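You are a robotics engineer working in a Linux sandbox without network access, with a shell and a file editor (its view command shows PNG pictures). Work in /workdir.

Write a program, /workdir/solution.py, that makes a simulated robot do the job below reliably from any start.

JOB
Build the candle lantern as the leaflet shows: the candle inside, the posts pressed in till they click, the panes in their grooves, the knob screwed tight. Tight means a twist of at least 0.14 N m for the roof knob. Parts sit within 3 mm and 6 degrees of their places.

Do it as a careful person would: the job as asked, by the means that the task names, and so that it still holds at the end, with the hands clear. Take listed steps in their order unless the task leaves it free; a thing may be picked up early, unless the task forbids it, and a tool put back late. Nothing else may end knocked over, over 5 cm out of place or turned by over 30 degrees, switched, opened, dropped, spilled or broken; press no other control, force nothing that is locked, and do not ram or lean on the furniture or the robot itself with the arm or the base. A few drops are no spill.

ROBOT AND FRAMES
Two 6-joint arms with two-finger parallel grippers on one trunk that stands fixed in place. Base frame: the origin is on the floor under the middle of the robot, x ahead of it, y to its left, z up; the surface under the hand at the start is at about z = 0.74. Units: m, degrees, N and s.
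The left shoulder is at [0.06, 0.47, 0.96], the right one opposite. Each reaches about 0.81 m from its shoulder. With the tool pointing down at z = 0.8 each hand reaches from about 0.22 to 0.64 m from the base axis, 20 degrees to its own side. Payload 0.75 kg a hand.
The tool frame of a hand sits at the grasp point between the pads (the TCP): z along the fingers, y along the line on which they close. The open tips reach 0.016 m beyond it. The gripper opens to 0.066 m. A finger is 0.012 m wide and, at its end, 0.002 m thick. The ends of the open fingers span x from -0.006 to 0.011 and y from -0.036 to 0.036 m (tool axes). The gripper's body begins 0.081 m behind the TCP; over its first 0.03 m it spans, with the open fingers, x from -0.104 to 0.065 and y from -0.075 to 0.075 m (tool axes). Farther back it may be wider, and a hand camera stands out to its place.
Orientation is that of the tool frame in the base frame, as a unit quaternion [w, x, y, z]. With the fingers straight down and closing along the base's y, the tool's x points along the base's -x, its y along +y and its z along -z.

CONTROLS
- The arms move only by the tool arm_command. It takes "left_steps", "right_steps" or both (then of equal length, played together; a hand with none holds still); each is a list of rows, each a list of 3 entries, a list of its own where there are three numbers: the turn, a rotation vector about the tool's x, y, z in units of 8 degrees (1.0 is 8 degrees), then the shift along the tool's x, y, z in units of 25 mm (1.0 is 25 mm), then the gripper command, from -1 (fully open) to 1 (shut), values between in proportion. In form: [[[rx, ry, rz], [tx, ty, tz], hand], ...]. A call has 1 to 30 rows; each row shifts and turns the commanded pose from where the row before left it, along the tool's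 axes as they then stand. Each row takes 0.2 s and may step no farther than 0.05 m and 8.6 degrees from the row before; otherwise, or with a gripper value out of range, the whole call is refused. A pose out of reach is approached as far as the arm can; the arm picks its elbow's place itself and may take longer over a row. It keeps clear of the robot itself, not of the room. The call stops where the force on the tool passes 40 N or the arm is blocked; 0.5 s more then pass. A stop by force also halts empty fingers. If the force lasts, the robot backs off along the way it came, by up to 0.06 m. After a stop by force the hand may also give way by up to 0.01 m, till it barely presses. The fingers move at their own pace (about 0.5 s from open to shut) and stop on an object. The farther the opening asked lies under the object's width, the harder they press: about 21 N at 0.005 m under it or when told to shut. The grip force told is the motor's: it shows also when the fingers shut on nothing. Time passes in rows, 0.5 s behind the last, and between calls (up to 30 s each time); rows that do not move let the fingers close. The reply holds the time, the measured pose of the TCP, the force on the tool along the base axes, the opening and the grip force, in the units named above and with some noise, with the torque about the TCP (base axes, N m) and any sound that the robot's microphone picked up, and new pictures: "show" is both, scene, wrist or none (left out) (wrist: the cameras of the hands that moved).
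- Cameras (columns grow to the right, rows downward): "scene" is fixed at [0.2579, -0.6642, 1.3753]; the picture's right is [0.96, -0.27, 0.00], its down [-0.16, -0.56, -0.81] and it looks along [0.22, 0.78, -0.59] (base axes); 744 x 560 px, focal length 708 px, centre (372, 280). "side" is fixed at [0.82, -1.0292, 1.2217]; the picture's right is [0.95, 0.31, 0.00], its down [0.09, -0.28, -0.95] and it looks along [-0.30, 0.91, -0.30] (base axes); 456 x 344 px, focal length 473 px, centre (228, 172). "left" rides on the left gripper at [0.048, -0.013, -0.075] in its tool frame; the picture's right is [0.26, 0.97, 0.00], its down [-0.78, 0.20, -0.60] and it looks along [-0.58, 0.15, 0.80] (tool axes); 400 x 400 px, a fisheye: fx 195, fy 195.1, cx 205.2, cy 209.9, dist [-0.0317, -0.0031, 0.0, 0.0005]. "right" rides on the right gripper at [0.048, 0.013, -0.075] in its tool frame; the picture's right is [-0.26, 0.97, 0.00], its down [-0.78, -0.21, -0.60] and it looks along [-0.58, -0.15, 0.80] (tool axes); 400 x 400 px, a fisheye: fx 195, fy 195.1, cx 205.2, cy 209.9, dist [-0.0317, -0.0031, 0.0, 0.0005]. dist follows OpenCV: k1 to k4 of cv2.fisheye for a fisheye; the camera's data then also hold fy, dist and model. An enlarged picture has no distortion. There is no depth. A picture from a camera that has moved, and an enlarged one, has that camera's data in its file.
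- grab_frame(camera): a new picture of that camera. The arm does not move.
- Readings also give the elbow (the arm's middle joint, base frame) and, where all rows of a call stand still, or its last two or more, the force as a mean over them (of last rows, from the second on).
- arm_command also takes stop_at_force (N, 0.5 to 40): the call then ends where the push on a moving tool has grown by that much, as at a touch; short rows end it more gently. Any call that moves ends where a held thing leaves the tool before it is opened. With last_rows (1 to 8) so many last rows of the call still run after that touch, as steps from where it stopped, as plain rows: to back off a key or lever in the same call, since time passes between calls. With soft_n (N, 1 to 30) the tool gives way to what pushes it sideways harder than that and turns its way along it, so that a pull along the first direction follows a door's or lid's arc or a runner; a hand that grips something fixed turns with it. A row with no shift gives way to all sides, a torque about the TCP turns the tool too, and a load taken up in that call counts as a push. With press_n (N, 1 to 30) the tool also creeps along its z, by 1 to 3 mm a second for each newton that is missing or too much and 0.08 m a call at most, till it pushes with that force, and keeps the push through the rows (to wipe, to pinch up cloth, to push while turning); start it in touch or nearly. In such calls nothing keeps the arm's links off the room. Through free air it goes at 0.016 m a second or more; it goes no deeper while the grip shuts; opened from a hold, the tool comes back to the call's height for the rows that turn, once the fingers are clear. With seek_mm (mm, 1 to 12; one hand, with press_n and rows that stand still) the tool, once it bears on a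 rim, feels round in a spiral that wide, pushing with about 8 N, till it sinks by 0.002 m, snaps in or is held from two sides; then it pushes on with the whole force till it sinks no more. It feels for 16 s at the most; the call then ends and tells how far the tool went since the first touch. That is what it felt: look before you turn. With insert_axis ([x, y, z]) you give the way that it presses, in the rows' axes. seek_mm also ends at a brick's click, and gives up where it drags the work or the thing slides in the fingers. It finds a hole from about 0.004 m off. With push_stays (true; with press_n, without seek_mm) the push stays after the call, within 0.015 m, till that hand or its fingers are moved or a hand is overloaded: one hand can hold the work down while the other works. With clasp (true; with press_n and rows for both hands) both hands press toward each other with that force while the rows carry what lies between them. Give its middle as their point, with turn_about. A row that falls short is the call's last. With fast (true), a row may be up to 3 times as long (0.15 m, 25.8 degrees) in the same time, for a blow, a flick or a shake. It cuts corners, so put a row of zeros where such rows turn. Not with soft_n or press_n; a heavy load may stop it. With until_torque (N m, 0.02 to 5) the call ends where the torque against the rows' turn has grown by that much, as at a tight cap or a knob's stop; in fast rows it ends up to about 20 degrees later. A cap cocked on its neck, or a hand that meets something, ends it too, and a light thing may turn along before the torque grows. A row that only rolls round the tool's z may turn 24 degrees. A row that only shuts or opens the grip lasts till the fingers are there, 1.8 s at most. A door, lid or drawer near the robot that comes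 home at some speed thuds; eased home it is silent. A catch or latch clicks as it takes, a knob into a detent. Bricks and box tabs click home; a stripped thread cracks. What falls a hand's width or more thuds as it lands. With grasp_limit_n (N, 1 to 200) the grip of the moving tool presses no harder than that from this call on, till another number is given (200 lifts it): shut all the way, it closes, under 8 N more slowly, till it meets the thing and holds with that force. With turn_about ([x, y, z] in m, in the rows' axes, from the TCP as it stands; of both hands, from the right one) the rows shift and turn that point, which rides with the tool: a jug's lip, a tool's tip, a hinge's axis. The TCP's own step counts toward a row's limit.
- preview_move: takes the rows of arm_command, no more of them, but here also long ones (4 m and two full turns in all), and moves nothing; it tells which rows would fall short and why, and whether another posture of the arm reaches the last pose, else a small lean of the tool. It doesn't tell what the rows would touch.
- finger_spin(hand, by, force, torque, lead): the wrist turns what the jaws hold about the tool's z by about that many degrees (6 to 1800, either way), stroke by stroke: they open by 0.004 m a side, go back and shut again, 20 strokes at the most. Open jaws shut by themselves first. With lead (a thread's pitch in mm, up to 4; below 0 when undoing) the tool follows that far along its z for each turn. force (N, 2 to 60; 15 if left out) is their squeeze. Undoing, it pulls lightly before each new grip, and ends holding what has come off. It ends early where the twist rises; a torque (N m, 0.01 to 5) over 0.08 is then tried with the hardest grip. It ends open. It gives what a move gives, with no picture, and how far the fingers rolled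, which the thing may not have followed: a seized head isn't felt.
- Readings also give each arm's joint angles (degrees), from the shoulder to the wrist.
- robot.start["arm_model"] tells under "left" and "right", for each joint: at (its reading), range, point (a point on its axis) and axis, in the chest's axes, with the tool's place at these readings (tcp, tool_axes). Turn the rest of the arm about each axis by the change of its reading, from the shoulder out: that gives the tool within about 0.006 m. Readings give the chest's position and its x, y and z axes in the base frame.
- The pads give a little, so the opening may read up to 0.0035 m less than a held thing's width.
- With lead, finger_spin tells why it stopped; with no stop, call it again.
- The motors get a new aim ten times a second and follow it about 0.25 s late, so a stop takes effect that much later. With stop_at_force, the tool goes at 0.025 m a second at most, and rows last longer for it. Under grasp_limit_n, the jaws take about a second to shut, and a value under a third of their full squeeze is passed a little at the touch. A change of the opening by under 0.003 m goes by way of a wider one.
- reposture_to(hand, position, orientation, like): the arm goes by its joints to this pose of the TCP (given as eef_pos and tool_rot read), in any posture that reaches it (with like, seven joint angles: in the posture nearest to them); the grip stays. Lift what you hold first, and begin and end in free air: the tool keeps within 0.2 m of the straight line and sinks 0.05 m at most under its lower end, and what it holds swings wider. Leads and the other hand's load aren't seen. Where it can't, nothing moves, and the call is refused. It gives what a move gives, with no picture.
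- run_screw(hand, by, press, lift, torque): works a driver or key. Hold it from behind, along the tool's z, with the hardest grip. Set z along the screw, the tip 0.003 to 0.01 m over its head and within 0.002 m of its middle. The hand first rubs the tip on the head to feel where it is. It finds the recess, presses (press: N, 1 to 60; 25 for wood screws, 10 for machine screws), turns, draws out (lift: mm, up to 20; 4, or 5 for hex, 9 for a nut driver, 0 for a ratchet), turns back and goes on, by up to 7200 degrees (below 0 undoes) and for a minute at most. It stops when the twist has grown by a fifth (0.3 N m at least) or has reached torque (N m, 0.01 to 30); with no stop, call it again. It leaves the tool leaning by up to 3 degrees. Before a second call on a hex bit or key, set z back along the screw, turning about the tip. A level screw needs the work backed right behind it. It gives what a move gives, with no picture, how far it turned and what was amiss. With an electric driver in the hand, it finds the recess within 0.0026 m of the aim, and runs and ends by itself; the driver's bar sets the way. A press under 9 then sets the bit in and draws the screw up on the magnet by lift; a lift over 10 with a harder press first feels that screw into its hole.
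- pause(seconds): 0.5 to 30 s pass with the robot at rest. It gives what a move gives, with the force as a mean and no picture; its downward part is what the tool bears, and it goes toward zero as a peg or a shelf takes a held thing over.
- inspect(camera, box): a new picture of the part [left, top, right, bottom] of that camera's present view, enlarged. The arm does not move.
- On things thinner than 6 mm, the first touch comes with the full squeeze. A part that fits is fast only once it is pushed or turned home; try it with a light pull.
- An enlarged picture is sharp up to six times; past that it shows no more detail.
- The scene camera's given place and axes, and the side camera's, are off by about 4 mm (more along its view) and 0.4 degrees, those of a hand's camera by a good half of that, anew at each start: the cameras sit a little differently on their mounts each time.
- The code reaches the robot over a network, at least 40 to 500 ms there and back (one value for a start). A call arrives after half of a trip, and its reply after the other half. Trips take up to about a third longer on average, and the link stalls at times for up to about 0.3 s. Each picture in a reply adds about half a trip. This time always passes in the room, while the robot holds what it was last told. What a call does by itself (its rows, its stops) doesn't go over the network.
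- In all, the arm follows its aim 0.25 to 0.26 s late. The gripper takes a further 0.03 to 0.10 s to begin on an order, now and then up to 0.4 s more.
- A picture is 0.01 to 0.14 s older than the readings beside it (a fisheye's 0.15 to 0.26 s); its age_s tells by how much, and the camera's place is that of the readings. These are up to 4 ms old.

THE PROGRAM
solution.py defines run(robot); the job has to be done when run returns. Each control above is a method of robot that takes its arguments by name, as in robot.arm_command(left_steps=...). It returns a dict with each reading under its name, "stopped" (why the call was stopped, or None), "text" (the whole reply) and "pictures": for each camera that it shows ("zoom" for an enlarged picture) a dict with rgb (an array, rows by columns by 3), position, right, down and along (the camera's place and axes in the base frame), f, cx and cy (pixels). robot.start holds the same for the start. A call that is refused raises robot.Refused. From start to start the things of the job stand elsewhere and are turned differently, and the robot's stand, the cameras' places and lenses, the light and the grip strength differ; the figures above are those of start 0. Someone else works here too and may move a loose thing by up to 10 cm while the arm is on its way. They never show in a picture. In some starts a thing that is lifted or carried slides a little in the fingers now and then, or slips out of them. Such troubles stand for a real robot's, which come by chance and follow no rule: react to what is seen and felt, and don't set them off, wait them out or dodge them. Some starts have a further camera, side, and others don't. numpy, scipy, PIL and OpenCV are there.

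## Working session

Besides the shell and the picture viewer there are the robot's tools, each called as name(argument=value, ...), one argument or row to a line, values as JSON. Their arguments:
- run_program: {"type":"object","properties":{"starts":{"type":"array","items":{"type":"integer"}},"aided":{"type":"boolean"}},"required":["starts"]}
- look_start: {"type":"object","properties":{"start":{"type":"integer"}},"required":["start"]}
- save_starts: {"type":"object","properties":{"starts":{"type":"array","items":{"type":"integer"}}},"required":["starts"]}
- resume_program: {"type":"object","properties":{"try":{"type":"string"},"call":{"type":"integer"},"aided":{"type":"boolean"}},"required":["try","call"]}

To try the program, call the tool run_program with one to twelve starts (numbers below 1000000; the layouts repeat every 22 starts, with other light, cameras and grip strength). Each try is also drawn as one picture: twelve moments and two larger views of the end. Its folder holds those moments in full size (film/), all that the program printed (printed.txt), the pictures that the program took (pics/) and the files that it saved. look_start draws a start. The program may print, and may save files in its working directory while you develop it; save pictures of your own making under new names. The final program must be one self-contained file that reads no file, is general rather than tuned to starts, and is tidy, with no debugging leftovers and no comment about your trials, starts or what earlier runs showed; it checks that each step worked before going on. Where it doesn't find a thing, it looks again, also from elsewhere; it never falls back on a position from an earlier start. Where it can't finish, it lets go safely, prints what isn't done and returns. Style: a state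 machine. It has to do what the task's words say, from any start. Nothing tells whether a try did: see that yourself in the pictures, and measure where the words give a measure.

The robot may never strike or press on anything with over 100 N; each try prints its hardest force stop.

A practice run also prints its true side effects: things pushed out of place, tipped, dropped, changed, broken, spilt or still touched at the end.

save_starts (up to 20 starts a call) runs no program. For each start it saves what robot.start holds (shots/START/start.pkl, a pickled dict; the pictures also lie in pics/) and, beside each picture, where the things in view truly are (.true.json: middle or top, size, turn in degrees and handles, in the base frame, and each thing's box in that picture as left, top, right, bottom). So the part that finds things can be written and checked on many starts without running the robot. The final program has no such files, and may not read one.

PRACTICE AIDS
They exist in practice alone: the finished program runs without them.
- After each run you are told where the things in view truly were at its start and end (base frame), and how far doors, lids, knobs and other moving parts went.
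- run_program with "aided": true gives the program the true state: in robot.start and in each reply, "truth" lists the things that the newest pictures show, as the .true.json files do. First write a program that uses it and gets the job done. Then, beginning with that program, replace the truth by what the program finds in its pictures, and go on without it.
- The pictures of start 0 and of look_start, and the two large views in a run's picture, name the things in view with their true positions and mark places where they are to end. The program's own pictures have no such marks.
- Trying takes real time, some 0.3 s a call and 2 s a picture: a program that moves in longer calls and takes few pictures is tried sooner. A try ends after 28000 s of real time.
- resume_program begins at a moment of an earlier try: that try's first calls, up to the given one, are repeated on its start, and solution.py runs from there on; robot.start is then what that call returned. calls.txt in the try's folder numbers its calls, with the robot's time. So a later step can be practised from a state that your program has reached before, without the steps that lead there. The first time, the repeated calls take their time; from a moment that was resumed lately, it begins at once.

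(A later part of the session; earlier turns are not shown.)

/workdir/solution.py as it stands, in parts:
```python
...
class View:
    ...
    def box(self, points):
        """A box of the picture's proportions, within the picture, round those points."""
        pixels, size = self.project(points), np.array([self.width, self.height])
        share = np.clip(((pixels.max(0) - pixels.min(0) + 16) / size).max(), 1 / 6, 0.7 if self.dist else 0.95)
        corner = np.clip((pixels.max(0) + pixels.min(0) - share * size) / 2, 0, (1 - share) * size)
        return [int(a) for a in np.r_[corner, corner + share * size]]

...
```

run_program(
  starts=[6,15,16,3,4,5,7,8],
  aided=true,
)

```text
start 6: the program ran to its end; ended at 483 s after 231 calls; force stops 0; side effects: lantern post is still touched; picture: runs/031_start6/film.png
truly, at the start (base frame, m): lantern base middle [0.494, 0.034, 0.752], turned -107.0 degrees; candle socket middle [0.35, 0.016, 0.748], turned 13.0 degrees; red pillar candle middle [0.328, -0.055, 0.771], turned 171.0 degrees; amber glass pane middle [0.534, 0.21, 0.796], turned -97.0 degrees; amber glass pane middle [0.577, 0.205, 0.796], turned -97.0 degrees; amber glass pane middle [0.617, 0.2, 0.796], turned -97.0 degrees; amber glass pane middle [0.653, 0.195, 0.796], turned -97.0 degrees; top frame middle [0.447, -0.14, 0.746], turned -81.0 degrees; lantern roof middle [0.595, -0.132, 0.772], turned -94.0 degrees; lantern post middle [0.296, 0.173, 0.809], turned -87.0 degrees; lantern post middle [0.299, 0.113, 0.809], turned -87.0 degrees; lantern post middle [0.356, 0.176, 0.809], turned -87.0 degrees; lantern post middle [0.359, 0.116, 0.809], turned -87.0 degrees; roof knob middle [0.572, -0.236, 0.751],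 turned -74.0 degrees; post rack middle [0.327, 0.144, 0.75], turned -87.0 degrees; pane rack middle [0.595, 0.202, 0.752], turned -97.0 degrees
truly, at the end (base frame, m): lantern base middle [0.437, 0.082, 0.752], turned -109.0 degrees; candle socket middle [0.437, 0.081, 0.768], turned 30.0 degrees; red pillar candle middle [0.438, 0.081, 0.794], turned -166.0 degrees; amber glass pane middle [0.534, 0.21, 0.796], turned -97.0 degrees; amber glass pane middle [0.577, 0.205, 0.796], turned -97.0 degrees; amber glass pane middle [0.617, 0.2, 0.796], turned -97.0 degrees; amber glass pane middle [0.653, 0.195, 0.796], turned -97.0 degrees; top frame middle [0.447, -0.14, 0.746], turned -81.0 degrees; lantern roof middle [0.595, -0.132, 0.772], turned -94.0 degrees; lantern post middle [0.464, 0.026, 0.844], turned -19.0 degrees; lantern post middle [0.268, 0.131, 0.809], turned -88.0 degrees; lantern post middle [0.332, 0.186, 0.809], turned -94.0 degrees; lantern post middle [0.328, 0.127, 0.809], turned -93.0 degrees; roof knob middle [0.572, -0.236, 0.751], turned -74.0 degrees; post rack middle [0.3, 0.159, 0.75], turned -94.0 degrees; pane rack middle [0.595, 0.202, 0.752], turned -97.0 degrees
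drag: the left arm stopped in row 2 (left hand): the held thing left the tool
drag: the left arm stopped in row 2 (left hand): the held thing left the tool
Traceback (most recent call last):
  File "solution.py", line 2062, in run
    else: w = Builder(rob); w.work(
ValueError: The truth value of an array with more than one element is ambiguous. Use a.any() or a.all()

start 15: the program ran to its end; ended at 449 s after 227 calls; force stops 0; side effects: lantern post is still touched; picture: runs/031_start15/film.png
truly, at the start (base frame, m): lantern base middle [0.487, 0.008, 0.752], turned -6.0 degrees; candle socket middle [0.359, -0.126, 0.748], turned 61.0 degrees; red pillar candle middle [0.353, 0.025, 0.771], turned -36.0 degrees; amber glass pane middle [0.545, 0.164, 0.796], turned -96.0 degrees; amber glass pane middle [0.587, 0.159, 0.796], turned -96.0 degrees; amber glass pane middle [0.627, 0.155, 0.796], turned -96.0 degrees; amber glass pane middle [0.664, 0.151, 0.796], turned -96.0 degrees; top frame middle [0.48, -0.166, 0.746], turned -81.0 degrees; lantern roof middle [0.657, -0.184, 0.772], turned -160.0 degrees; lantern post middle [0.412, 0.232, 0.809], turned -80.0 degrees; lantern post middle [0.423, 0.173, 0.809], turned -80.0 degrees; lantern post middle [0.471, 0.242, 0.809], turned -80.0 degrees; lantern post middle [0.482, 0.183, 0.809], turned -80.0 degrees; roof knob middle [0.342, 0.121, 0.751], turned 146.0 degrees; post rack middle [0.447, 0.208, 0.75], turned -80.0 degrees; pane rack middle [0.606, 0.157, 0.752], turned -96.0 degrees
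truly, at the end (base frame, m): lantern base middle [0.382, 0.064, 0.752], turned -6.0 degrees; candle socket middle [0.382, 0.064, 0.768], turned 144.0 degrees; red pillar candle middle [0.383, 0.065, 0.794], turned 25.0 degrees; amber glass pane middle [0.545, 0.164, 0.796], turned -96.0 degrees; amber glass pane middle [0.587, 0.159, 0.796], turned -96.0 degrees; amber glass pane middle [0.627, 0.155, 0.796], turned -96.0 degrees; amber glass pane middle [0.664, 0.151, 0.796], turned -96.0 degrees; top frame middle [0.48, -0.166, 0.746], turned -81.0 degrees; lantern roof middle [0.657, -0.184, 0.772], turned -160.0 degrees; lantern post middle [0.421, 0.018, 0.843], turned 173.0 degrees; lantern post middle [0.386, 0.174, 0.809], turned -81.0 degrees; lantern post middle [0.443, 0.237, 0.809], turned -87.0 degrees; lantern post middle [0.446, 0.177, 0.809], turned -87.0 degrees; roof knob middle [0.326, -0.068, 0.751], turned 65.0 degrees; post rack middle [0.415, 0.206, 0.75], turned -87.0 degrees; pane rack middle [0.606, 0.157, 0.752], turned -96.0 degrees
fetch: the candle is not where it was
drag: the left arm stopped in row 2 (left hand): the held thing left the tool
Traceback (most recent call last):
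  File "solution.py", line 2062, in run
    else: w = Builder(rob); w.work(
ValueError: The truth value of an array with more than one element is ambiguous. Use a.any() or a.all()

start 16: the program ran to its end; ended at 668 s after 331 calls; force stops 0; side effects: lantern post is still touched; picture: runs/031_start16/film.png
truly, at the start (base frame, m): lantern base middle [0.559, 0.032, 0.752], turned -40.0 degrees; candle socket middle [0.355, -0.005, 0.748], turned -70.0 degrees; red pillar candle middle [0.335, -0.24, 0.771], turned -7.0 degrees; amber glass pane middle [0.47, 0.221, 0.796], turned -87.0 degrees; amber glass pane middle [0.512, 0.223, 0.796], turned -87.0 degrees; amber glass pane middle [0.552, 0.225, 0.796], turned -87.0 degrees; amber glass pane middle [0.59, 0.227, 0.796], turned -87.0 degrees; top frame middle [0.458, -0.154, 0.746], turned 103.0 degrees; lantern roof middle [0.597, -0.14, 0.772], turned -90.0 degrees; lantern post middle [0.343, 0.167, 0.809], turned -125.0 degrees; lantern post middle [0.308, 0.117, 0.809], turned -125.0 degrees; lantern post middle [0.392, 0.132, 0.809], turned -125.0 degrees; lantern post middle [0.357, 0.083, 0.809], turned -125.0 degrees; roof knob middle [0.68, 0.317, 0.751], turned 0.0 degrees; post rack middle [0.35, 0.125, 0.75], turned -125.0 degrees; pane rack middle [0.531, 0.224, 0.752], turned -87.0 degrees
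truly, at the end (base frame, m): lantern base middle [0.324, 0.001, 0.752], turned -80.0 degrees; candle socket middle [0.325, 0.001, 0.768], turned -104.0 degrees; red pillar candle middle [0.325, 0.002, 0.794], turned 14.0 degrees; amber glass pane middle [0.47, 0.221, 0.796], turned -87.0 degrees; amber glass pane middle [0.512, 0.223, 0.796], turned -87.0 degrees; amber glass pane middle [0.552, 0.225, 0.796], turned -87.0 degrees; amber glass pane middle [0.59, 0.227, 0.796], turned -87.0 degrees; top frame middle [0.458, -0.154, 0.746], turned 103.0 degrees; lantern roof middle [0.597, -0.14, 0.772], turned -90.0 degrees; lantern post middle [0.376, -0.033, 0.843], turned -170.0 degrees; lantern post middle [0.312, 0.145, 0.809], turned -118.0 degrees; lantern post middle [0.393, 0.169, 0.809], turned -124.0 degrees; lantern post middle [0.365, 0.116, 0.809], turned -119.0 degrees; roof knob middle [0.68, 0.317, 0.751], turned 0.0 degrees; post rack middle [0.353, 0.157, 0.75], turned -119.0 degrees; pane rack middle [0.531, 0.224, 0.752], turned -87.0 degrees
drag: the right arm stopped in row 2 (right hand): the held thing left the tool
drag: the right arm stopped in row 2 (right hand): the held thing left the tool
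drag: the base is not where it was
Traceback (most recent call last):
  File "solution.py", line 2062, in run
    else: w = Builder(rob); w.work(
ValueError: The truth value of an array with more than one element is ambiguous. Use a.any() or a.all()

start 3: the program ran to its end; ended at 316 s after 147 calls; force stops 0; side effects: lantern post is still touched; picture: runs/031_start3/film.png
truly, at the start (base frame, m): lantern base middle [0.49, 0.087, 0.752], turned -96.0 degrees; candle socket middle [0.306, 0.026, 0.748], turned -148.0 degrees; red pillar candle middle [0.324, -0.076, 0.771], turned 53.0 degrees; amber glass pane middle [0.48, 0.233, 0.796], turned -82.0 degrees; amber glass pane middle [0.522, 0.238, 0.796], turned -82.0 degrees; amber glass pane middle [0.562, 0.243, 0.796], turned -82.0 degrees; amber glass pane middle [0.599, 0.248, 0.796], turned -82.0 degrees; top frame middle [0.445, -0.108, 0.746], turned -105.0 degrees; lantern roof middle [0.593, -0.096, 0.772], turned -86.0 degrees; lantern post middle [0.31, 0.228, 0.809], turned -99.0 degrees; lantern post middle [0.301, 0.169, 0.809], turned -99.0 degrees; lantern post middle [0.37, 0.219, 0.809], turned -99.0 degrees; lantern post middle [0.36, 0.16, 0.809], turned -99.0 degrees; roof knob middle [0.598, 0.023, 0.751], turned -2.0 degrees; post rack middle [0.335, 0.194, 0.75], turned -99.0 degrees; pane rack middle [0.541, 0.241, 0.752], turned -82.0 degrees
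truly, at the end (base frame, m): lantern base middle [0.332, 0.053, 0.752], turned -97.0 degrees; candle socket middle [0.332, 0.053, 0.768], turned -149.0 degrees; red pillar candle middle [0.331, 0.053, 0.794], turned 62.0 degrees; amber glass pane middle [0.48, 0.233, 0.796], turned -82.0 degrees; amber glass pane middle [0.522, 0.238, 0.796], turned -82.0 degrees; amber glass pane middle [0.562, 0.243, 0.796], turned -82.0 degrees; amber glass pane middle [0.599, 0.248, 0.796], turned -82.0 degrees; top frame middle [0.445, -0.108, 0.746], turned -105.0 degrees; lantern roof middle [0.593, -0.096, 0.772], turned -86.0 degrees; lantern post middle [0.369, 0.005, 0.843], turned 172.0 degrees; lantern post middle [0.3, 0.17, 0.809], turned -99.0 degrees; lantern post middle [0.368, 0.22, 0.809], turned -99.0 degrees; lantern post middle [0.359, 0.161, 0.809], turned -99.0 degrees; roof knob middle [0.598, 0.023, 0.751], turned -2.0 degrees; post rack middle [0.334, 0.195, 0.75], turned -99.0 degrees; pane rack middle [0.541, 0.241, 0.752], turned -82.0 degrees
Traceback (most recent call last):
  File "solution.py", line 2062, in run
    else: w = Builder(rob); w.work(
ValueError: The truth value of an array with more than one element is ambiguous. Use a.any() or a.all()

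start 4: the program ran to its end; ended at 227 s after 97 calls; force stops 0; side effects: lantern post is still touched; picture: runs/031_start4/film.png
truly, at the start (base frame, m): lantern base middle [0.364, 0.06, 0.752], turned -180.0 degrees; candle socket middle [0.506, -0.01, 0.748], turned -16.0 degrees; red pillar candle middle [0.335, -0.086, 0.771], turned 21.0 degrees; amber glass pane middle [0.477, 0.213, 0.796], turned -94.0 degrees; amber glass pane middle [0.52, 0.21, 0.796], turned -94.0 degrees; amber glass pane middle [0.559, 0.207, 0.796], turned -94.0 degrees; amber glass pane middle [0.596, 0.205, 0.796], turned -94.0 degrees; top frame middle [0.443, -0.13, 0.746], turned 4.0 degrees; lantern roof middle [0.591, -0.169, 0.772], turned -87.0 degrees; lantern post middle [0.345, 0.225, 0.809], turned -90.0 degrees; lantern post middle [0.345, 0.165, 0.809], turned -90.0 degrees; lantern post middle [0.405, 0.225, 0.809], turned -90.0 degrees; lantern post middle [0.405, 0.165, 0.809], turned -90.0 degrees; roof knob middle [0.619, 0.105, 0.751], turned -24.0 degrees; post rack middle [0.375, 0.195, 0.75], turned -90.0 degrees; pane rack middle [0.538, 0.209, 0.752], turned -94.0 degrees
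truly, at the end (base frame, m): lantern base middle [0.364, 0.06, 0.752], turned -180.0 degrees; candle socket middle [0.364, 0.06, 0.768], turned 20.0 degrees; red pillar candle middle [0.364, 0.061, 0.794], turned 70.0 degrees; amber glass pane middle [0.477, 0.213, 0.796], turned -94.0 degrees; amber glass pane middle [0.52, 0.21, 0.796], turned -94.0 degrees; amber glass pane middle [0.559, 0.207, 0.796], turned -94.0 degrees; amber glass pane middle [0.596, 0.205, 0.796], turned -94.0 degrees; top frame middle [0.443, -0.13, 0.746], turned 4.0 degrees; lantern roof middle [0.591, -0.169, 0.772], turned -87.0 degrees; lantern post middle [0.408, 0.016, 0.844], turned 180.0 degrees; lantern post middle [0.344, 0.166, 0.809], turned -90.0 degrees; lantern post middle [0.404, 0.226, 0.809], turned -90.0 degrees; lantern post middle [0.404, 0.166, 0.809], turned -90.0 degrees; roof knob middle [0.619, 0.105, 0.751], turned -24.0 degrees; post rack middle [0.374, 0.196, 0.75], turned -90.0 degrees; pane rack middle [0.538, 0.209, 0.752], turned -94.0 degrees
Traceback (most recent call last):
  File "solution.py", line 2062, in run
    else: w = Builder(rob); w.work(
ValueError: The truth value of an array with more than one element is ambiguous. Use a.any() or a.all()

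start 5: the program ran to its end; ended at 542 s after 249 calls; force stops 0; side effects: lantern post is still touched; picture: runs/031_start5/film.png
truly, at the start (base frame, m): lantern base middle [0.505, 0.04, 0.752], turned -151.0 degrees; candle socket middle [0.314, 0.104, 0.748], turned 56.0 degrees; red pillar candle middle [0.34, -0.104, 0.771], turned 91.0 degrees; amber glass pane middle [0.502, 0.232, 0.796], turned -104.0 degrees; amber glass pane middle [0.543, 0.221, 0.796], turned -104.0 degrees; amber glass pane middle [0.582, 0.211, 0.796], turned -104.0 degrees; amber glass pane middle [0.618, 0.202, 0.796], turned -104.0 degrees; top frame middle [0.445, -0.162, 0.746], turned -100.0 degrees; lantern roof middle [0.599, -0.193, 0.772], turned -86.0 degrees; lantern post middle [0.301, 0.251, 0.809], turned -98.0 degrees; lantern post middle [0.293, 0.192, 0.809], turned -98.0 degrees; lantern post middle [0.361, 0.243, 0.809], turned -98.0 degrees; lantern post middle [0.353, 0.184, 0.809], turned -98.0 degrees; roof knob middle [0.355, -0.025, 0.751], turned 180.0 degrees; post rack middle [0.327, 0.218, 0.75], turned -98.0 degrees; pane rack middle [0.561, 0.217, 0.752], turned -104.0 degrees
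truly, at the end (base frame, m): lantern base middle [0.446, 0.097, 0.752], turned -112.0 degrees; candle socket middle [0.446, 0.098, 0.768], turned 3.0 degrees; red pillar candle middle [0.446, 0.098, 0.794], turned -172.0 degrees; amber glass pane middle [0.502, 0.232, 0.796], turned -104.0 degrees; amber glass pane middle [0.543, 0.221, 0.796], turned -104.0 degrees; amber glass pane middle [0.582, 0.211, 0.796], turned -104.0 degrees; amber glass pane middle [0.618, 0.202, 0.796], turned -104.0 degrees; top frame middle [0.445, -0.162, 0.746], turned -100.0 degrees; lantern roof middle [0.599, -0.193, 0.772], turned -86.0 degrees; lantern post middle [0.468, 0.038, 0.841], turned -112.0 degrees; lantern post middle [0.293, 0.191, 0.809], turned -97.0 degrees; lantern post middle [0.36, 0.243, 0.809], turned -97.0 degrees; lantern post middle [0.353, 0.184, 0.809], turned -97.0 degrees; roof knob middle [0.355, -0.025, 0.751], turned 180.0 degrees; pane rack middle [0.561, 0.217, 0.752], turned -104.0 degrees; post rack middle [0.327, 0.217, 0.75], turned -97.0 degrees
drag: the left arm stopped in row 3 (left hand): the held thing left the tool
drag: the left arm stopped in row 3 (left hand): the held thing left the tool
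drag: the left arm stopped in row 3 (left hand): the held thing left the tool
Traceback (most recent call last):
  File "solution.py", line 2062, in run
    else: w = Builder(rob); w.work(
ValueError: The truth value of an array with more than one element is ambiguous. Use a.any() or a.all()

start 7: the program ran to its end; ended at 521 s after 268 calls; force stops 0; side effects: lantern post is still touched; picture: runs/031_start7/film.png
truly, at the start (base frame, m): lantern base middle [0.405, -0.007, 0.752], turned 4.0 degrees; candle socket middle [0.285, -0.063, 0.748], turned 171.0 degrees; red pillar candle middle [0.309, -0.195, 0.771], turned 155.0 degrees; amber glass pane middle [0.536, 0.175, 0.796], turned -92.0 degrees; amber glass pane middle [0.579, 0.174, 0.796], turned -92.0 degrees; amber glass pane middle [0.619, 0.173, 0.796], turned -92.0 degrees; amber glass pane middle [0.656, 0.172, 0.796], turned -92.0 degrees; top frame middle [0.447, -0.195, 0.746], turned -175.0 degrees; lantern roof middle [0.606, -0.075, 0.772], turned 71.0 degrees; lantern post middle [0.353, 0.205, 0.809], turned -125.0 degrees; lantern post middle [0.319, 0.156, 0.809], turned -125.0 degrees; lantern post middle [0.402, 0.171, 0.809], turned -125.0 degrees; lantern post middle [0.368, 0.121, 0.809], turned -125.0 degrees; roof knob middle [0.61, 0.077, 0.751], turned -123.0 degrees; post rack middle [0.36, 0.163, 0.75], turned -125.0 degrees; pane rack middle [0.597, 0.174, 0.752], turned -92.0 degrees
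truly, at the end (base frame, m): lantern base middle [0.327, -0.013, 0.752], turned -15.0 degrees; candle socket middle [0.327, -0.013, 0.768], turned 154.0 degrees; red pillar candle middle [0.327, -0.012, 0.794], turned 175.0 degrees; amber glass pane middle [0.536, 0.175, 0.796], turned -92.0 degrees; amber glass pane middle [0.579, 0.174, 0.796], turned -92.0 degrees; amber glass pane middle [0.619, 0.173, 0.796], turned -92.0 degrees; amber glass pane middle [0.656, 0.172, 0.796], turned -92.0 degrees; top frame middle [0.447, -0.195, 0.746], turned -175.0 degrees; lantern roof middle [0.606, -0.075, 0.772], turned 71.0 degrees; lantern post middle [0.355, -0.065, 0.838], turned -105.0 degrees; lantern post middle [0.319, 0.156, 0.809], turned -125.0 degrees; lantern post middle [0.402, 0.171, 0.809], turned -125.0 degrees; lantern post middle [0.368, 0.121, 0.809], turned -125.0 degrees; roof knob middle [0.61, 0.077, 0.751], turned -123.0 degrees; post rack middle [0.36, 0.163, 0.75], turned -125.0 degrees; pane rack middle [0.597, 0.174, 0.752], turned -92.0 degrees
carry: the right arm stopped in row 9 (right hand): the held thing left the tool
fetch: the socket is not where it was
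Traceback (most recent call last):
  File "solution.py", line 2062, in run
    else: w = Builder(rob); w.work(
ValueError: The truth value of an array with more than one element is ambiguous. Use a.any() or a.all()

start 8: the program ran to its end; ended at 221 s after 97 calls; force stops 0; side effects: lantern post is still touched; picture: runs/031_start8/film.png
truly, at the start (base frame, m): lantern base middle [0.406, 0.058, 0.752], turned 178.0 degrees; candle socket middle [0.326, -0.138, 0.748], turned -61.0 degrees; red pillar candle middle [0.586, -0.006, 0.771], turned -123.0 degrees; amber glass pane middle [0.495, 0.258, 0.796], turned -106.0 degrees; amber glass pane middle [0.536, 0.246, 0.796], turned -106.0 degrees; amber glass pane middle [0.575, 0.235, 0.796], turned -106.0 degrees; amber glass pane middle [0.61, 0.225, 0.796], turned -106.0 degrees; top frame middle [0.459, -0.186, 0.746], turned -114.0 degrees; lantern roof middle [0.61, -0.152, 0.772], turned -89.0 degrees; lantern post middle [0.32, 0.235, 0.809], turned -75.0 degrees; lantern post middle [0.335, 0.177, 0.809], turned -75.0 degrees; lantern post middle [0.378, 0.25, 0.809], turned -75.0 degrees; lantern post middle [0.393, 0.192, 0.809], turned -75.0 degrees; roof knob middle [0.459, -0.071, 0.751], turned -95.0 degrees; post rack middle [0.357, 0.213, 0.75], turned -75.0 degrees; pane rack middle [0.554, 0.241, 0.752], turned -106.0 degrees
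truly, at the end (base frame, m): lantern base middle [0.406, 0.058, 0.752], turned 178.0 degrees; candle socket middle [0.406, 0.058, 0.768], turned -118.0 degrees; red pillar candle middle [0.406, 0.059, 0.794], turned -149.0 degrees; amber glass pane middle [0.495, 0.258, 0.796], turned -106.0 degrees; amber glass pane middle [0.536, 0.246, 0.796], turned -106.0 degrees; amber glass pane middle [0.575, 0.235, 0.796], turned -106.0 degrees; amber glass pane middle [0.61, 0.225, 0.796], turned -106.0 degrees; top frame middle [0.459, -0.186, 0.746], turned -114.0 degrees; lantern roof middle [0.61, -0.152, 0.772], turned -89.0 degrees; lantern post middle [0.447, 0.015, 0.843], turned -92.0 degrees; lantern post middle [0.334, 0.178, 0.809], turned -75.0 degrees; lantern post middle [0.377, 0.251, 0.809], turned -76.0 degrees; lantern post middle [0.392, 0.193, 0.809], turned -76.0 degrees; roof knob middle [0.459, -0.071, 0.751], turned -95.0 degrees; post rack middle [0.355, 0.215, 0.75], turned -76.0 degrees; pane rack middle [0.554, 0.241, 0.752], turned -106.0 degrees
Traceback (most recent call last):
  File "solution.py", line 2062, in run
    else: w = Builder(rob); w.work(
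ValueError: The truth value of an array with more than one element is ambiguous. Use a.any() or a.all()
```

```bash
cd /workdir && sed -i 's/0.7 if self.dist else 0.95/0.95 if self.dist is None else 0.7/' src/30_vision.py && for s in 6 15 16 5 3 7; do echo "=== $s"; grep -E -A1 "^  drag " runs/031_start$s/log.txt | grep "drag " | cut -c1-150; grep -E "pinch base|dragged|^drag:|^fetch:|^carry:" runs/031_start$s/log.txt | cut -c1-100; done; grep -A14 -m1 "drag base" runs/031_start5/log.txt | cut -c1-170
```

```text
=== 6
  drag post rack [-32.0429  18.5      0.    ] merit 0.99 left [0.0 0.0 58.0] yaw 0.0 lean [0. 0.]
  drag base [-63.7608  44.5829   0.    ] merit 0.64 left [44.9 2.8 37.5] yaw -90.0 lean [-0.  -9.9]
  drag base [-36.5122  32.8765   0.    ] merit 0.75 left [-44.9 5.5 37.9] yaw -90.0 lean [ -0.  -19.6]
  drag base [-24.2386   9.2444   0.    ] merit 0.81 left [-44.9 5.5 37.9] yaw -90.0 lean [ -0.  -19.6]
  dragged, off [ 5.2835 -5.4821 -7.1552]
  pinch base miss [1.9 1.  0.3] opening 44.7
drag: the left arm stopped in row 2 (left hand): the held thing left the tool; the commanded pose is
  pinch base miss [0.  0.6 0.4] opening 43.5
drag: the left arm stopped in row 2 (left hand): the held thing left the tool; the commanded pose is
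  pinch base miss [-0.3 -0.1  0.5] opening 43.1
  dragged, off [ 6.0147  3.5022 -1.7018]
=== 15
  drag post rack [-37.   0.   0.] merit 0.99 left [0.0 0.0 58.0] yaw 0.0 lean [0. 0.]
  drag base [-107.8218   53.7593    0.    ] merit 0.69 left [5.5 44.9 37.9] yaw 180.0 lean [-19.6   0. ]
  drag base [-88.4207  41.915    0.    ] merit 0.8 left [5.5 44.9 37.9] yaw 180.0 lean [-19.6   0. ]
  dragged, off [ 5.018  -3.5755 -6.6251]
fetch: the candle is not where it was
  pinch base miss [ 0.7  0.5 -0.4] opening 45.2
drag: the left arm stopped in row 2 (left hand): the held thing left the tool; the commanded pose is
  pinch base miss [-0.8 -0.5  0.1] opening 43.9
  dragged, off [ 3.4284  4.8223 -0.3108]
=== 16
  drag post rack [ 0. 37.  0.] merit 1.0 left [0.0 0.0 58.0] yaw 0.0 lean [0. 0.]
  drag base [-248.6443  -41.4932  -45.    ] merit 0.39 right [-10.3 44.9 37.3] yaw 0.0 lean [36.8  0. ]
  drag base [-245.3269  -36.7001  -45.    ] merit 0.37 right [-10.3 44.9 37.3] yaw 0.0 lean [36.8  0. ]
  drag base [-243.9399  -34.599   -45.    ] merit 0.36 right [-10.3 44.9 37.3] yaw 0.0 lean [36.8  0. ]
  drag base [-241.5784  -31.167   -45.    ] merit 0.37 right [-8.0 44.9 37.9] yaw 0.0 lean [28.6  0. ]
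  drag base [-220.2079  -28.0069  -45.    ] merit 0.48 left [-44.9 8.0 37.9] yaw -90.0 lean [ -0.  -28.6]
  drag base [-162.0095  -31.7642  -45.    ] merit 0.74 left [-44.9 5.5 37.9] yaw -90.0 lean [ -0.  -19.6]
  dragged, off [ 4.1166 -6.7117  6.6724]
  pinch base miss [-2.   0.3 -0.4] opening 44.6
drag: the right arm stopped in row 2 (right hand): the held thing left the tool; the commanded pose 
  pinch base miss [-1.9 -1.3 -0.2] opening 44.4
drag: the right arm stopped in row 2 (right hand): the held thing left the tool; the commanded pose 
  pinch base miss [-1.7  1.5 -0.4] opening 44.7
drag: the right arm stopped in row 2 (right hand): the held thing left the tool; the commanded pose 
  pinch base miss [-1.1 -0.3 -1. ] opening 44.9
drag: the right arm stopped in row 2 (right hand): the held thing left the tool; the commanded pose 
drag: the base is not where it was
  pinch base miss [ 0.4  0.1 -0.6] opening 45.1
  dragged, off [13.0513 11.8782  4.1096]
=== 5
  drag base [-64.5755  52.3852  45.    ] merit 0.78 left [-44.9 5.5 37.9] yaw -90.0 lean [ -0.  -19.6]
  drag base [-60.618   47.6928  45.    ] merit 0.81 left [-44.9 5.5 37.9] yaw -90.0 lean [ -0.  -19.6]
  drag base [-54.2813  43.7526  30.    ] merit 0.82 left [-44.9 5.5 37.9] yaw -90.0 lean [ -0.  -19.6]
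  drag base [-58.5609  34.6189  30.    ] merit 0.82 left [-44.9 5.5 37.9] yaw -90.0 lean [ -0.  -19.6]
  drag base [-35.7673  27.1815  30.    ] merit 0.91 left [0.0 44.9 36.5] yaw 0.0 lean [0. 0.]
  pinch base miss [-1.9  1.  -1.9] opening 44.2
drag: the left arm stopped in row 3 (left hand): the held thing left the tool; the commanded pose is
  pinch base miss [-2.3 -0.3 -1.8] opening 44.1
drag: the left arm stopped in row 3 (left hand): the held thing left the tool; the commanded pose is
  pinch base miss [-2.5 -0.4 -1.5] opening 44.6
drag: the left arm stopped in row 3 (left hand): the held thing left the tool; the commanded pose is
  pinch base miss [-2.4  1.3 -1.9] opening 43.9
drag: the left arm stopped in row 3 (left hand): the held thing left the tool; the commanded pose is
  pinch base miss [ 1.1  2.1 -1.7] opening 45.2
  dragged, off [ 5.4827  7.2289 -4.5812]
=== 3
  drag base [-163.3284  -35.0246    0.    ] merit 0.79 left [0.0 44.9 36.5] yaw 0.0 lean [0. 0.]
  pinch base miss [ 0.3  1.1 -0.7] opening 44.0
  dragged, off [ 3.9863  2.9662 -1.0971]
=== 7
  drag base [-78.9258  -2.0507 -15.    ] merit 0.93 right [0.0 -44.9 36.5] yaw 0.0 lean [0. 0.]
  drag base [-5.4566  1.5861  0.    ] merit 1.0 right [-44.9 0.0 36.5] yaw 0.0 lean [0. 0.]
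  drag base [-2.7592  2.2916  0.    ] merit 1.0 right [-44.9 0.0 36.5] yaw 0.0 lean [0. 0.]
  drag base [-1.9252  1.9723  0.    ] merit 1.0 right [-44.9 0.0 36.5] yaw 0.0 lean [0. 0.]
  drag base [-1.325   3.0687  0.    ] merit 1.0 right [-44.9 0.0 36.5] yaw 0.0 lean [0. 0.]
  drag base [-0.8727  2.6173  0.    ] merit 1.0 right [-44.9 0.0 36.5] yaw 0.0 lean [0. 0.]
  drag base [-0.0092  2.8347  0.    ] merit 1.0 right [-44.9 0.0 36.5] yaw 0.0 lean [0. 0.]
  drag base [-0.0444  2.7202  0.    ] merit 1.0 right [-44.9 0.0 36.5] yaw 0.0 lean [0. 0.]
carry: the right arm stopped in row 9 (right hand): the held thing left the tool; the commanded pose
fetch: the socket is not where it was
  pinch base miss [0.  0.6 0.4] opening 42.6
  dragged, off [ 5.4566 -1.5861 -3.6093]
  pinch base miss [ 0.8 -0.3  0.3] opening 42.2
  dragged, off [ 2.7592 -2.2916  0.1864]
  pinch base miss [ 0.6  1.  -0. ] opening 43.2
  dragged, off [ 1.9252 -1.9723 -0.2232]
  pinch base miss [ 0.2 -0.1  0.3] opening 42.4
  dragged, off [ 1.325  -3.0687  0.0112]
  pinch base miss [-0.1  0.8  0.1] opening 42.5
  dragged, off [ 0.8727 -2.6173 -0.0438]
  pinch base miss [1.1 0.3 0.3] opening 42.5
  dragged, off [ 0.0092 -2.8347 -0.1294]
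  pinch base miss [-0.9  0.1  0.2] opening 42.2
  dragged, off [ 0.0444 -2.7202 -0.0892]
  pinch base miss [-1.3 -0.5  0.3] opening 42.0
  dragged, off [ 0.0927 -2.7807 -0.0077]
  drag base [-64.5755  52.3852  45.    ] merit 0.78 left [-44.9 5.5 37.9] yaw -90.0 lean [ -0.  -19.6]
  track base 0.99 0.73 222 [0.56 1.47 0.18] [ 0.03 -0.02  0.01]
  others frame 1.00/0.75/54/1, roof 0.86/0.63/264/1, candle 1.00/0.85/44/0, knob 0.92/0.56/106/1
  pinch base miss [-1.9  1.  -1.9] opening 44.2
    haul 0 [-2.6  0.1 -0. ] dz 0.8 [0. 0. 0.] [ 14.2 -14.3  -4.3] 44.0
   #47 arm_command: stopped in row 3 (left hand): the held thing left the tool; the commanded pose is now the measured one
drag: the left arm stopped in row 3 (left hand): the held thing left the tool; the commanded pose is now the measured one
== state 47 recover t=130.5 cpu=36
  review base 0.7 1740 [ 5.83 -3.51 -0.37] [-0.01 -0.   -4.77]
  review frame 0.71 1634 [-0.15 -0.04 -0.26] [ 0.01  0.02 -0.06]
  review roof 0.65 1826 [-0.15 -0.32 -0.49] [-0.01  0.   -0.03]
  review post rack 0.62 1805 [ 0.12  0.27 -0.09] [-0.03  0.01  0.  ]
  review pane rack 0.57 1652 [ 0.16  0.1  -0.27] [-0.   -0.05 -0.08]
  review candle 0.76 592 [ 0.18 -0.12  0.14] [-0.01 -0.01  1.12]
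  review socket 0.7 437 [-0.68  0.22 -0.1 ] [ 0.   -0.    6.02]
```

```bash
cd /workdir && for s in 6 15; do grep -A16 -m1 "drag base" runs/029_start$s/printed.txt | grep -vE "others|track" | cut -c1-130; done; echo NEW; for s in 6 15; do grep -A9 -m1 "drag base" runs/031_start$s/log.txt | grep -vE "others|track"| cut -c1-130; done; grep -A9 "drag base .-88" runs/031_start15/log.txt | grep -vE "others|track"| cut -c1-130
```

```text
  drag base [-164.0375  -15.2475   15.    ] merit 0.75 left [-2.8 -44.9 37.5] yaw 0.0 lean [9.9 0. ]
  pinch base miss [ 0.6 -0.3  0.5] opening 42.1
    haul 0 [-7.7 -2.8 -0. ] dz 0.2 [0. 0. 0.] [ 17.3 -13.5  -1.7] 42.4
    haul 1 [-11.4  -6.4  -0. ] dz 0.4 [-2.2 -0.8  0. ] [ 17.  -12.2  -1.6] 42.3
    haul 2 [-13.2  -8.7  -0. ] dz 0.5 [-5.3 -2.6  0. ] [ 16.7 -10.5  -1.2] 42.3
    haul 3 [-13.6  -9.5  -0. ] dz 0.3 [-9. -5.  0.] [11.  -2.9 -4.8] 42.3
    haul 4 [-10.8  -7.2  -0. ] dz 0.3 [-12.8  -7.7   0. ] [14.8 -5.1 -0.6] 42.3
    haul 5 [-10.1  -5.3  -0. ] dz 0.2 [-15.8  -9.7   0. ] [13.4 -1.7  1.1] 42.3
    haul 6 [-7.2 -4.6 -0. ] dz 0.5 [-17.2 -10.2   0. ] [13.8 -6.4 -0.2] 42.3
    haul 7 [-7.5 -3.7 -0. ] dz 0.3 [-17.2 -10.3   0. ] [15.3 -7.2  0.6] 42.3
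    haul 8 [-7.6 -3.8  0. ] dz -0.1 [-17.2 -10.1   0. ] [13.5 -3.4  3.3] 42.3
    haul 9 [-8.1 -3.4 -0. ] dz 0.3 [-17.3 -10.    0. ] [14.3 -5.9 -0.6] 42.3
    haul 10 [-6.9 -2.8 -0. ] dz 0.2 [-17.4  -9.8   0. ] [13.2 -4.8 -0.7] 42.3
    haul 11 [-7.1 -2.7 -0. ] dz 0.1 [-17.6  -9.6   0. ] [12.2 -5.9 -0.2] 42.3
    haul 12 [-6.1 -1.8 -0. ] dz 0.3 [-17.7  -9.3   0. ] [11.6 -5.2 -1. ] 42.3
  drag base [-158.7303   13.5572    0.    ] merit 0.71 left [-5.5 44.9 37.9] yaw 0.0 lean [19.6  0. ]
  pinch base miss [-0.9 -0.6 -0.6] opening 43.1
    haul 0 [-5.9 -3.1 -0. ] dz 0.8 [0. 0. 0.] [ 15.5 -13.1  -5.3] 42.6
    haul 1 [-8.6 -6.6 -0. ] dz 1.3 [-1.7 -0.9  0. ] [ 14.3 -13.3  -4.9] 42.3
    haul 2 [-11.   -7.8  -0. ] dz 2.2 [-4.1 -2.7  0. ] [ 14.6 -10.   -6.7] 42.4
   #87 arm_command: stopped in row 3 (left hand): the held thing left the tool; the commanded pose is now the measured one
drag: the left arm stopped in row 3 (left hand): the held thing left the tool; the commanded pose is now the measured one
== state 87 recover t=168.9 cpu=16
  !!TRUTH base d=19 dz=0 tilt=0 at [0.467, 0.014, 0.752]; candle d=0 dz=-746 tilt=89 at [0.421, 0.159, 0.019]
  MOVED base [448.1 10.4 740.0] yaw -7.0 lean [0. 0.] {'name': 'lantern base', 'centre': [0.467, 0.015, 0.752], 'size': [0.132, 0.
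== state 92 decide t=178.0 cpu=16
  !!TRUTH candle d=0 dz=-746 tilt=89 at [0.421, 0.159, 0.019]
-- drag #93 t=178.0
  drag base [-137.    5.    0.] merit 0.79 left [-44.9 5.5 37.9] yaw -90.0 lean [ -0.  -19.6]
NEW
  drag base [-63.7608  44.5829   0.    ] merit 0.64 left [44.9 2.8 37.5] yaw -90.0 lean [-0.  -9.9]
  pinch base miss [1.9 1.  0.3] opening 44.7
    haul 0 [-2.  -0.1 -0. ] dz 0.6 [0. 0. 0.] [ 16.7 -15.8  -6. ] 43.7
    haul 1 [-3.6 -1.  -0. ] dz 1.0 [-0.6 -0.   0. ] [ 15.4 -12.9  -6. ] 43.1
    haul 2 [-4.4 -1.3 -0. ] dz 1.3 [-1.5 -0.3  0. ] [ 15.5 -13.7  -5.8] 42.7
   #83 arm_command: stopped in row 2 (left hand): the held thing left the tool; the commanded pose is now the measured one
drag: the left arm stopped in row 2 (left hand): the held thing left the tool; the commanded pose is now the measured one
== state 83 recover t=197.4 cpu=36
  drag base [-107.8218   53.7593    0.    ] merit 0.69 left [5.5 44.9 37.9] yaw 180.0 lean [-19.6   0. ]
  pinch base miss [ 0.7  0.5 -0.4] opening 45.2
    haul 0 [-4.1  0.9 -0. ] dz 0.8 [0. 0. 0.] [ 13.9 -13.9  -2.4] 43.9
   #120 arm_command: stopped in row 2 (left hand): the held thing left the tool; the commanded pose is now the measured one
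drag: the left arm stopped in row 2 (left hand): the held thing left the tool; the commanded pose is now the measured one
== state 120 recover t=254.8 cpu=36
  !!TRUTH base d=14 dz=0 tilt=0 at [0.477, 0.018, 0.752]
  review base 0.38 1611 [ 6.31 -3.25  0.1 ] [ 0.   -0.03  0.78]
  drag base [-88.4207  41.915    0.    ] merit 0.8 left [5.5 44.9 37.9] yaw 180.0 lean [-19.6   0. ]
  pinch base miss [-0.8 -0.5  0.1] opening 43.9
    haul 0 [-9.3 -0.4 -0. ] dz 1.0 [0. 0. 0.] [ 13.9 -12.1  -2.4] 43.1
    haul 1 [-10.1  -1.7  -0. ] dz 1.7 [-2.6 -0.1  0. ] [ 14.3 -10.6  -1.4] 42.4
    haul 2 [-9.8 -2.4 -0. ] dz 2.0 [-5.4 -0.6  0. ] [11.1 -7.7 -3. ] 42.2
    haul 3 [-8.7 -3.  -0. ] dz 1.9 [-8.2 -1.3  0. ] [14.4 -8.9 -0.2] 42.2
    haul 4 [-8.3 -2.4 -0. ] dz 1.7 [-10.6  -2.1   0. ] [14.5 -9.6 -0.6] 42.2
    haul 5 [-7.1 -2.2 -0. ] dz 1.7 [-12.9  -2.8   0. ] [14.2 -8.5 -0.6] 42.2
```

```bash
cd /workdir && grep -n "" runs/031_start5/calls.txt | sed -n 42,48p | cut -c1-150; ls runs/031_start5/pics | sed -n 36,52p | tr '\n' ' '; ls runs/031_start5/film
```

```text
42:42 123.0 s arm_command
43:43 124.3 s arm_command
44:44 126.5 s arm_command
45:45 127.8 s arm_command
46:46 128.8 s arm_command
47:47 130.5 s arm_command
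48:48 130.5 s grab_frame
039_left.png 042_left.json 042_left.png 045_left.json 045_left.png 046_scene.json 046_scene.png 049_left.json 049_left.png 061_scene.json 061_scene.png 067_scene.json 067_scene.png 068_zoom.json 068_zoom.png 070_left.json 070_left.png 00_0s.png
01_44s.png
02_91s.png
03_123s.png
04_141s.png
05_172s.png
06_229s.png
07_281s.png
08_327s.png
09_393s.png
10_483s.png
11_542s.png
```

```bash
cd /workdir && sed -n '/plan socket/,/seated/p' runs/031_start7/log.txt | grep -vE "review (frame|roof|post|pane|knob|candle)|^--" | cut -c1-190 | head -40; echo; grep -B6 -A14 "^fetch: the candle" runs/031_start15/log.txt | grep -vE "review (frame|roof|post|pane|knob)|^--" | cut -c1-190; grep -h "plan socket" -A5 runs/031_start*/log.txt | grep -E "plan|pinch|hold" | cut -c1-110
```

```text
  plan socket table 0.91 right [287.8 -66.0 764.8] yaw 65.5 lean [4.1 9.1] -> [565.4 -217.6 764.8] yaw 25.5 lean [9.  4.3]
  track socket 0.96 0.67 136 [-0.21  2.03  0.1 ] [ 0.01 -0.01  0.59]
  others base 0.87/0.68/157/2, frame 0.97/0.72/148/1, post rack 0.91/0.57/835/2, pane rack 0.86/0.50/258/4
  pinch socket miss [-0.7  0.3  1. ] opening 44.0
  hold 0.97 0.67 115 [-0.02  1.13 -0.55] [ 0.03 -0.41 -0.01] 44.0
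   #46 arm_command: stopped in row 9 (right hand): the held thing left the tool; the commanded pose is now the measured one
carry: the right arm stopped in row 9 (right hand): the held thing left the tool; the commanded pose is now the measured one
== state 46 recover t=134.6 cpu=33
  !!TRUTH socket d=83 dz=-61 tilt=0 at [0.29, -0.065, 0.748]
  review base 0.69 1445 [-0.17  0.07 -0.09] [ 0.01  0.02 -0.11]
  search socket 0.76/0.72 [292.7 -65.8 740.1] yaw -0.9 lean [-0.  0.]
== state 66 decide t=176.7 cpu=35
  plan socket table 0.91 right [291.6 -67.6 764.8] yaw 59.1 lean [5.1 8.5] -> [565.3 -237.4 764.8] yaw 19.1 lean [9.4 3.3]
  track socket 0.07 0.17 146 [-20.06   3.06  -0.  ] [-0.  0. -6.]
fetch: the socket is not where it was
== state 69 recover t=186.9 cpu=40
  !!TRUTH socket d=60 dz=0 tilt=0 at [0.298, -0.126, 0.748]
  review base 0.69 1469 [ 0.05 -0.03 -0.24] [0.02 0.02 0.07]
  review socket 0.17 367 [-9.51 -4.42 -0.02] [ 0.    0.   -0.01]
  search socket 0.78/0.39 [300.6 -128.4 740.0] yaw 0.1 lean [-0.  0.]
== state 90 decide t=229.9 cpu=42
  drag base [-78.9258  -2.0507 -15.    ] merit 0.93 right [0.0 -44.9 36.5] yaw 0.0 lean [0. 0.]
  track base 0.98 0.76 161 [0.26 0.47 0.39] [0.01 0.   0.11]
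  others frame 0.92/0.71/151/0, roof 0.91/0.66/282/1, post rack 1.00/0.78/14/1, candle 1.00/0.85/17/1, socket 0.83/0.68/60/1
  pinch base miss [0.  0.6 0.4] opening 42.6
    haul 0 [-8.7  1.7 -0. ] dz 0.3 [0. 0. 0.] [12.6 13.  -3.7] 42.4
    haul 1 [-12.4   4.7  -0. ] dz 0.3 [-2.4  0.5  0. ] [14.7 13.  -3.3] 42.1
    haul 2 [-14.2   7.   -0. ] dz 0.5 [-5.9  1.8  0. ] [15.8 11.8 -2.8] 42.1
    haul 3 [-15.3   7.7  -0. ] dz 0.3 [-9.9  3.8  0. ] [13.8  6.4 -3.1] 42.0
    haul 4 [-13.4   6.4  -0. ] dz 0.5 [-14.2   5.9   0. ] [14.7  6.6 -0.9] 42.0
    haul 5 [-10.    4.4  -0. ] dz 0.3 [-17.9   7.7   0. ] [13.5  5.3 -1.1] 42.0
    haul 6 [-6.6  3.1 -0. ] dz 0.3 [-18.4   7.9   0. ] [13.6  4.6 -0.6] 42.1
    haul 7 [-6.5  2.3 -0. ] dz 0.1 [-18.3   8.    0. ] [13.4  6.5 -1.7] 42.0
    haul 8 [-3.7  1.7 -0. ] dz 0.1 [-18.4   7.9   0. ] [  1.7 -10.7   3.9] 42.0
  track base 0.97 0.75 153 [-0.01  0.31  0.42] [ 0.02  0.01 -1.24]
  dragged, off [ 5.4566 -1.5861 -3.6093]
== state 110 decide t=262.1 cpu=46
  drag base [-5.4566  1.5861  0.    ] merit 1.0 right [-44.9 0.0 36.5] yaw 0.0 lean [0. 0.]
  track base 0.99 0.75 181 [-1.03  1.18  0.29] [ 0.02  0.01 -0.02]
  others roof 0.64/0.81/31/4, post rack 0.91/0.65/683/3, pane rack 0.81/0.34/19/11, socket 0.84/0.61/49/2

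  track post rack 0.93 0.61 744 [ 3.67 -3.72  0.11] [-0.02  0.01 -6.36]
  dragged, off [ 5.018  -3.5755 -6.6251]
== state 50 decide t=128.1 cpu=31
  plan candle table 0.99 left [354.5 25.0 784.0] yaw -90.0 lean [0. 0.] -> [331.7 319.7 784.0] yaw -90.0 lean [0. 0.]
  track candle 0.27 0.19 164 [21.24 14.49  0.01] [-0. -0. -9.]
fetch: the candle is not where it was
== state 53 recover t=132.0 cpu=32
  !!TRUTH candle d=61 dz=0 tilt=0 at [0.338, -0.034, 0.771]
  review base 0.68 1719 [0.02 0.17 0.01] [-0.   -0.   -0.02]
  review candle 0.11 777 [ 1.85 -6.97 -0.02] [-0. -0.  0.]
  review socket 0.63 580 [ 0.17 -0.19 -0.09] [ 0.   -0.   -4.84]
  search candle 0.72/0.30 [338.9 -34.1 740.4] yaw 0.3 lean [0. 0.]
== state 73 decide t=173.6 cpu=34
  plan candle table 1.0 right [338.9 -34.1 784.0] yaw -90.0 lean [0. 0.] -> [331.7 -220.3 784.0] yaw 135.0 lean [0. 0.]
  plan socket seat 0.69 right [355.0 -125.4 764.8] yaw -22.1 lean [18.2 -7.4] -> [381.6 61.1 784.8] yaw 64.0 l
  pinch socket miss [-0.   0.  -0.1] opening 44.5
  hold 0.81 0.56 129 [-0.53  0.46 -0.37] [ 0.04 -0.39 -0.02] 44.5
  plan socket table 0.87 right [353.5 -5.2 764.5] yaw 180.0 lean [0. 0.] -> [342.3 -156.7 764.5] yaw 90.0 lean
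  pinch socket miss [ 0.1  0.2 -0.2] opening 45.2
  hold 0.64 0.64 132 [-0.49  0.17 -0.21] [-0.06 -0.03 -0.  ] 45.2
  plan socket seat 0.99 right [340.9 -159.1 764.5] yaw 0.0 lean [0. 0.] -> [323.1 1.9 784.5] yaw -90.0 lean [0
  pinch socket miss [-0.5  0.1 -0.4] opening 44.6
  hold 0.56 0.59 121 [-0.22 -0.2  -0.45] [-0.12  0.4  -0.  ] 44.6
  plan socket table 0.88 right [308.0 21.5 764.8] yaw 70.5 lean [3.3 9.4] -> [324.2 -176.4 764.8] yaw -9.5 lea
  pinch socket miss [-0.3  0.5 -0.6] opening 44.8
  hold 0.73 0.71 128 [-0.32  0.83  0.68] [ 0.02 -0.13 -0.01] 44.8
  plan socket seat 0.82 right [323.0 -176.6 764.8] yaw -14.8 lean [ 9.6 -2.5] -> [333.0 51.1 784.8] yaw 62.6 l
  pinch socket miss [-0.6  0.4 -0.4] opening 44.8
  hold 0.58 0.72 128 [-1.35  0.23  0.42] [-0.03  0.06  0.  ] 44.8
  plan socket seat 0.61 right [500.9 -15.5 764.4] yaw 62.2 lean [13.4 25.3] -> [362.3 54.6 784.4] yaw 100.2 le
  pinch socket miss [-0.6  0.5 -0.2] opening 44.4
  hold 0.83 0.69 119 [-0.7   0.65  0.18] [-0.03 -0.04  0.01] 44.4
  plan socket seat 0.74 left [309.7 100.2 764.8] yaw 38.5 lean [15.3 12.2] -> [441.5 98.1 784.8] yaw -11.8 lea
  pinch socket miss [ 0.1 -0.6  1.4] opening 45.1
  hold 0.87 0.67 136 [-0.05  1.5  -0.42] [-0.06 -0.29  0.01] 45.1
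  plan socket table 0.97 left [349.7 17.2 764.5] yaw -135.0 lean [0. 0.] -> [282.3 23.3 764.5] yaw 153.4 lean 
  pinch socket miss [ 1.  -0.5  1.6] opening 44.9
  hold 0.76 0.68 128 [-1.29 -0.01 -0.68] [ 0.02 -0.12 -0.  ] 44.9
  plan socket seat 1.0 left [281.9 22.9 764.5] yaw 180.0 lean [0. 0.] -> [436.0 83.5 784.5] yaw 90.0 lean [0. 
  pinch socket miss [-0.3  0.   0.5] opening 44.4
  hold 0.75 0.69 124 [-0.31  0.19 -0.73] [-0.01 -0.11 -0.  ] 44.4
  plan socket table 0.91 right [287.8 -66.0 764.8] yaw 65.5 lean [4.1 9.1] -> [565.4 -217.6 764.8] yaw 25.5 le
  pinch socket miss [-0.7  0.3  1. ] opening 44.0
  hold 0.97 0.67 115 [-0.02  1.13 -0.55] [ 0.03 -0.41 -0.01] 44.0
  plan socket table 0.91 right [291.6 -67.6 764.8] yaw 59.1 lean [5.1 8.5] -> [565.3 -237.4 764.8] yaw 19.1 le
  plan socket seat 0.99 right [300.6 -128.4 764.5] yaw 0.0 lean [0. 0.] -> [330.1 -12.8 784.5] yaw 180.0 lean 
  pinch socket miss [-0.2 -0.7 -1.3] opening 44.7
  hold 0.86 0.73 119 [ 0.21  1.13 -0.84] [-0.01 -0.18  0.  ] 44.7
  plan socket seat 0.67 right [334.4 -145.5 764.8] yaw 118.4 lean [-9.3 17.2] -> [412.0 51.5 784.8] yaw 57.6 l
  pinch socket miss [-0.1 -0.4 -0.2] opening 44.1
  hold 0.71 0.76 128 [-1.54  0.41  0.6 ] [ 0.01 -0.27 -0.01] 44.1
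```

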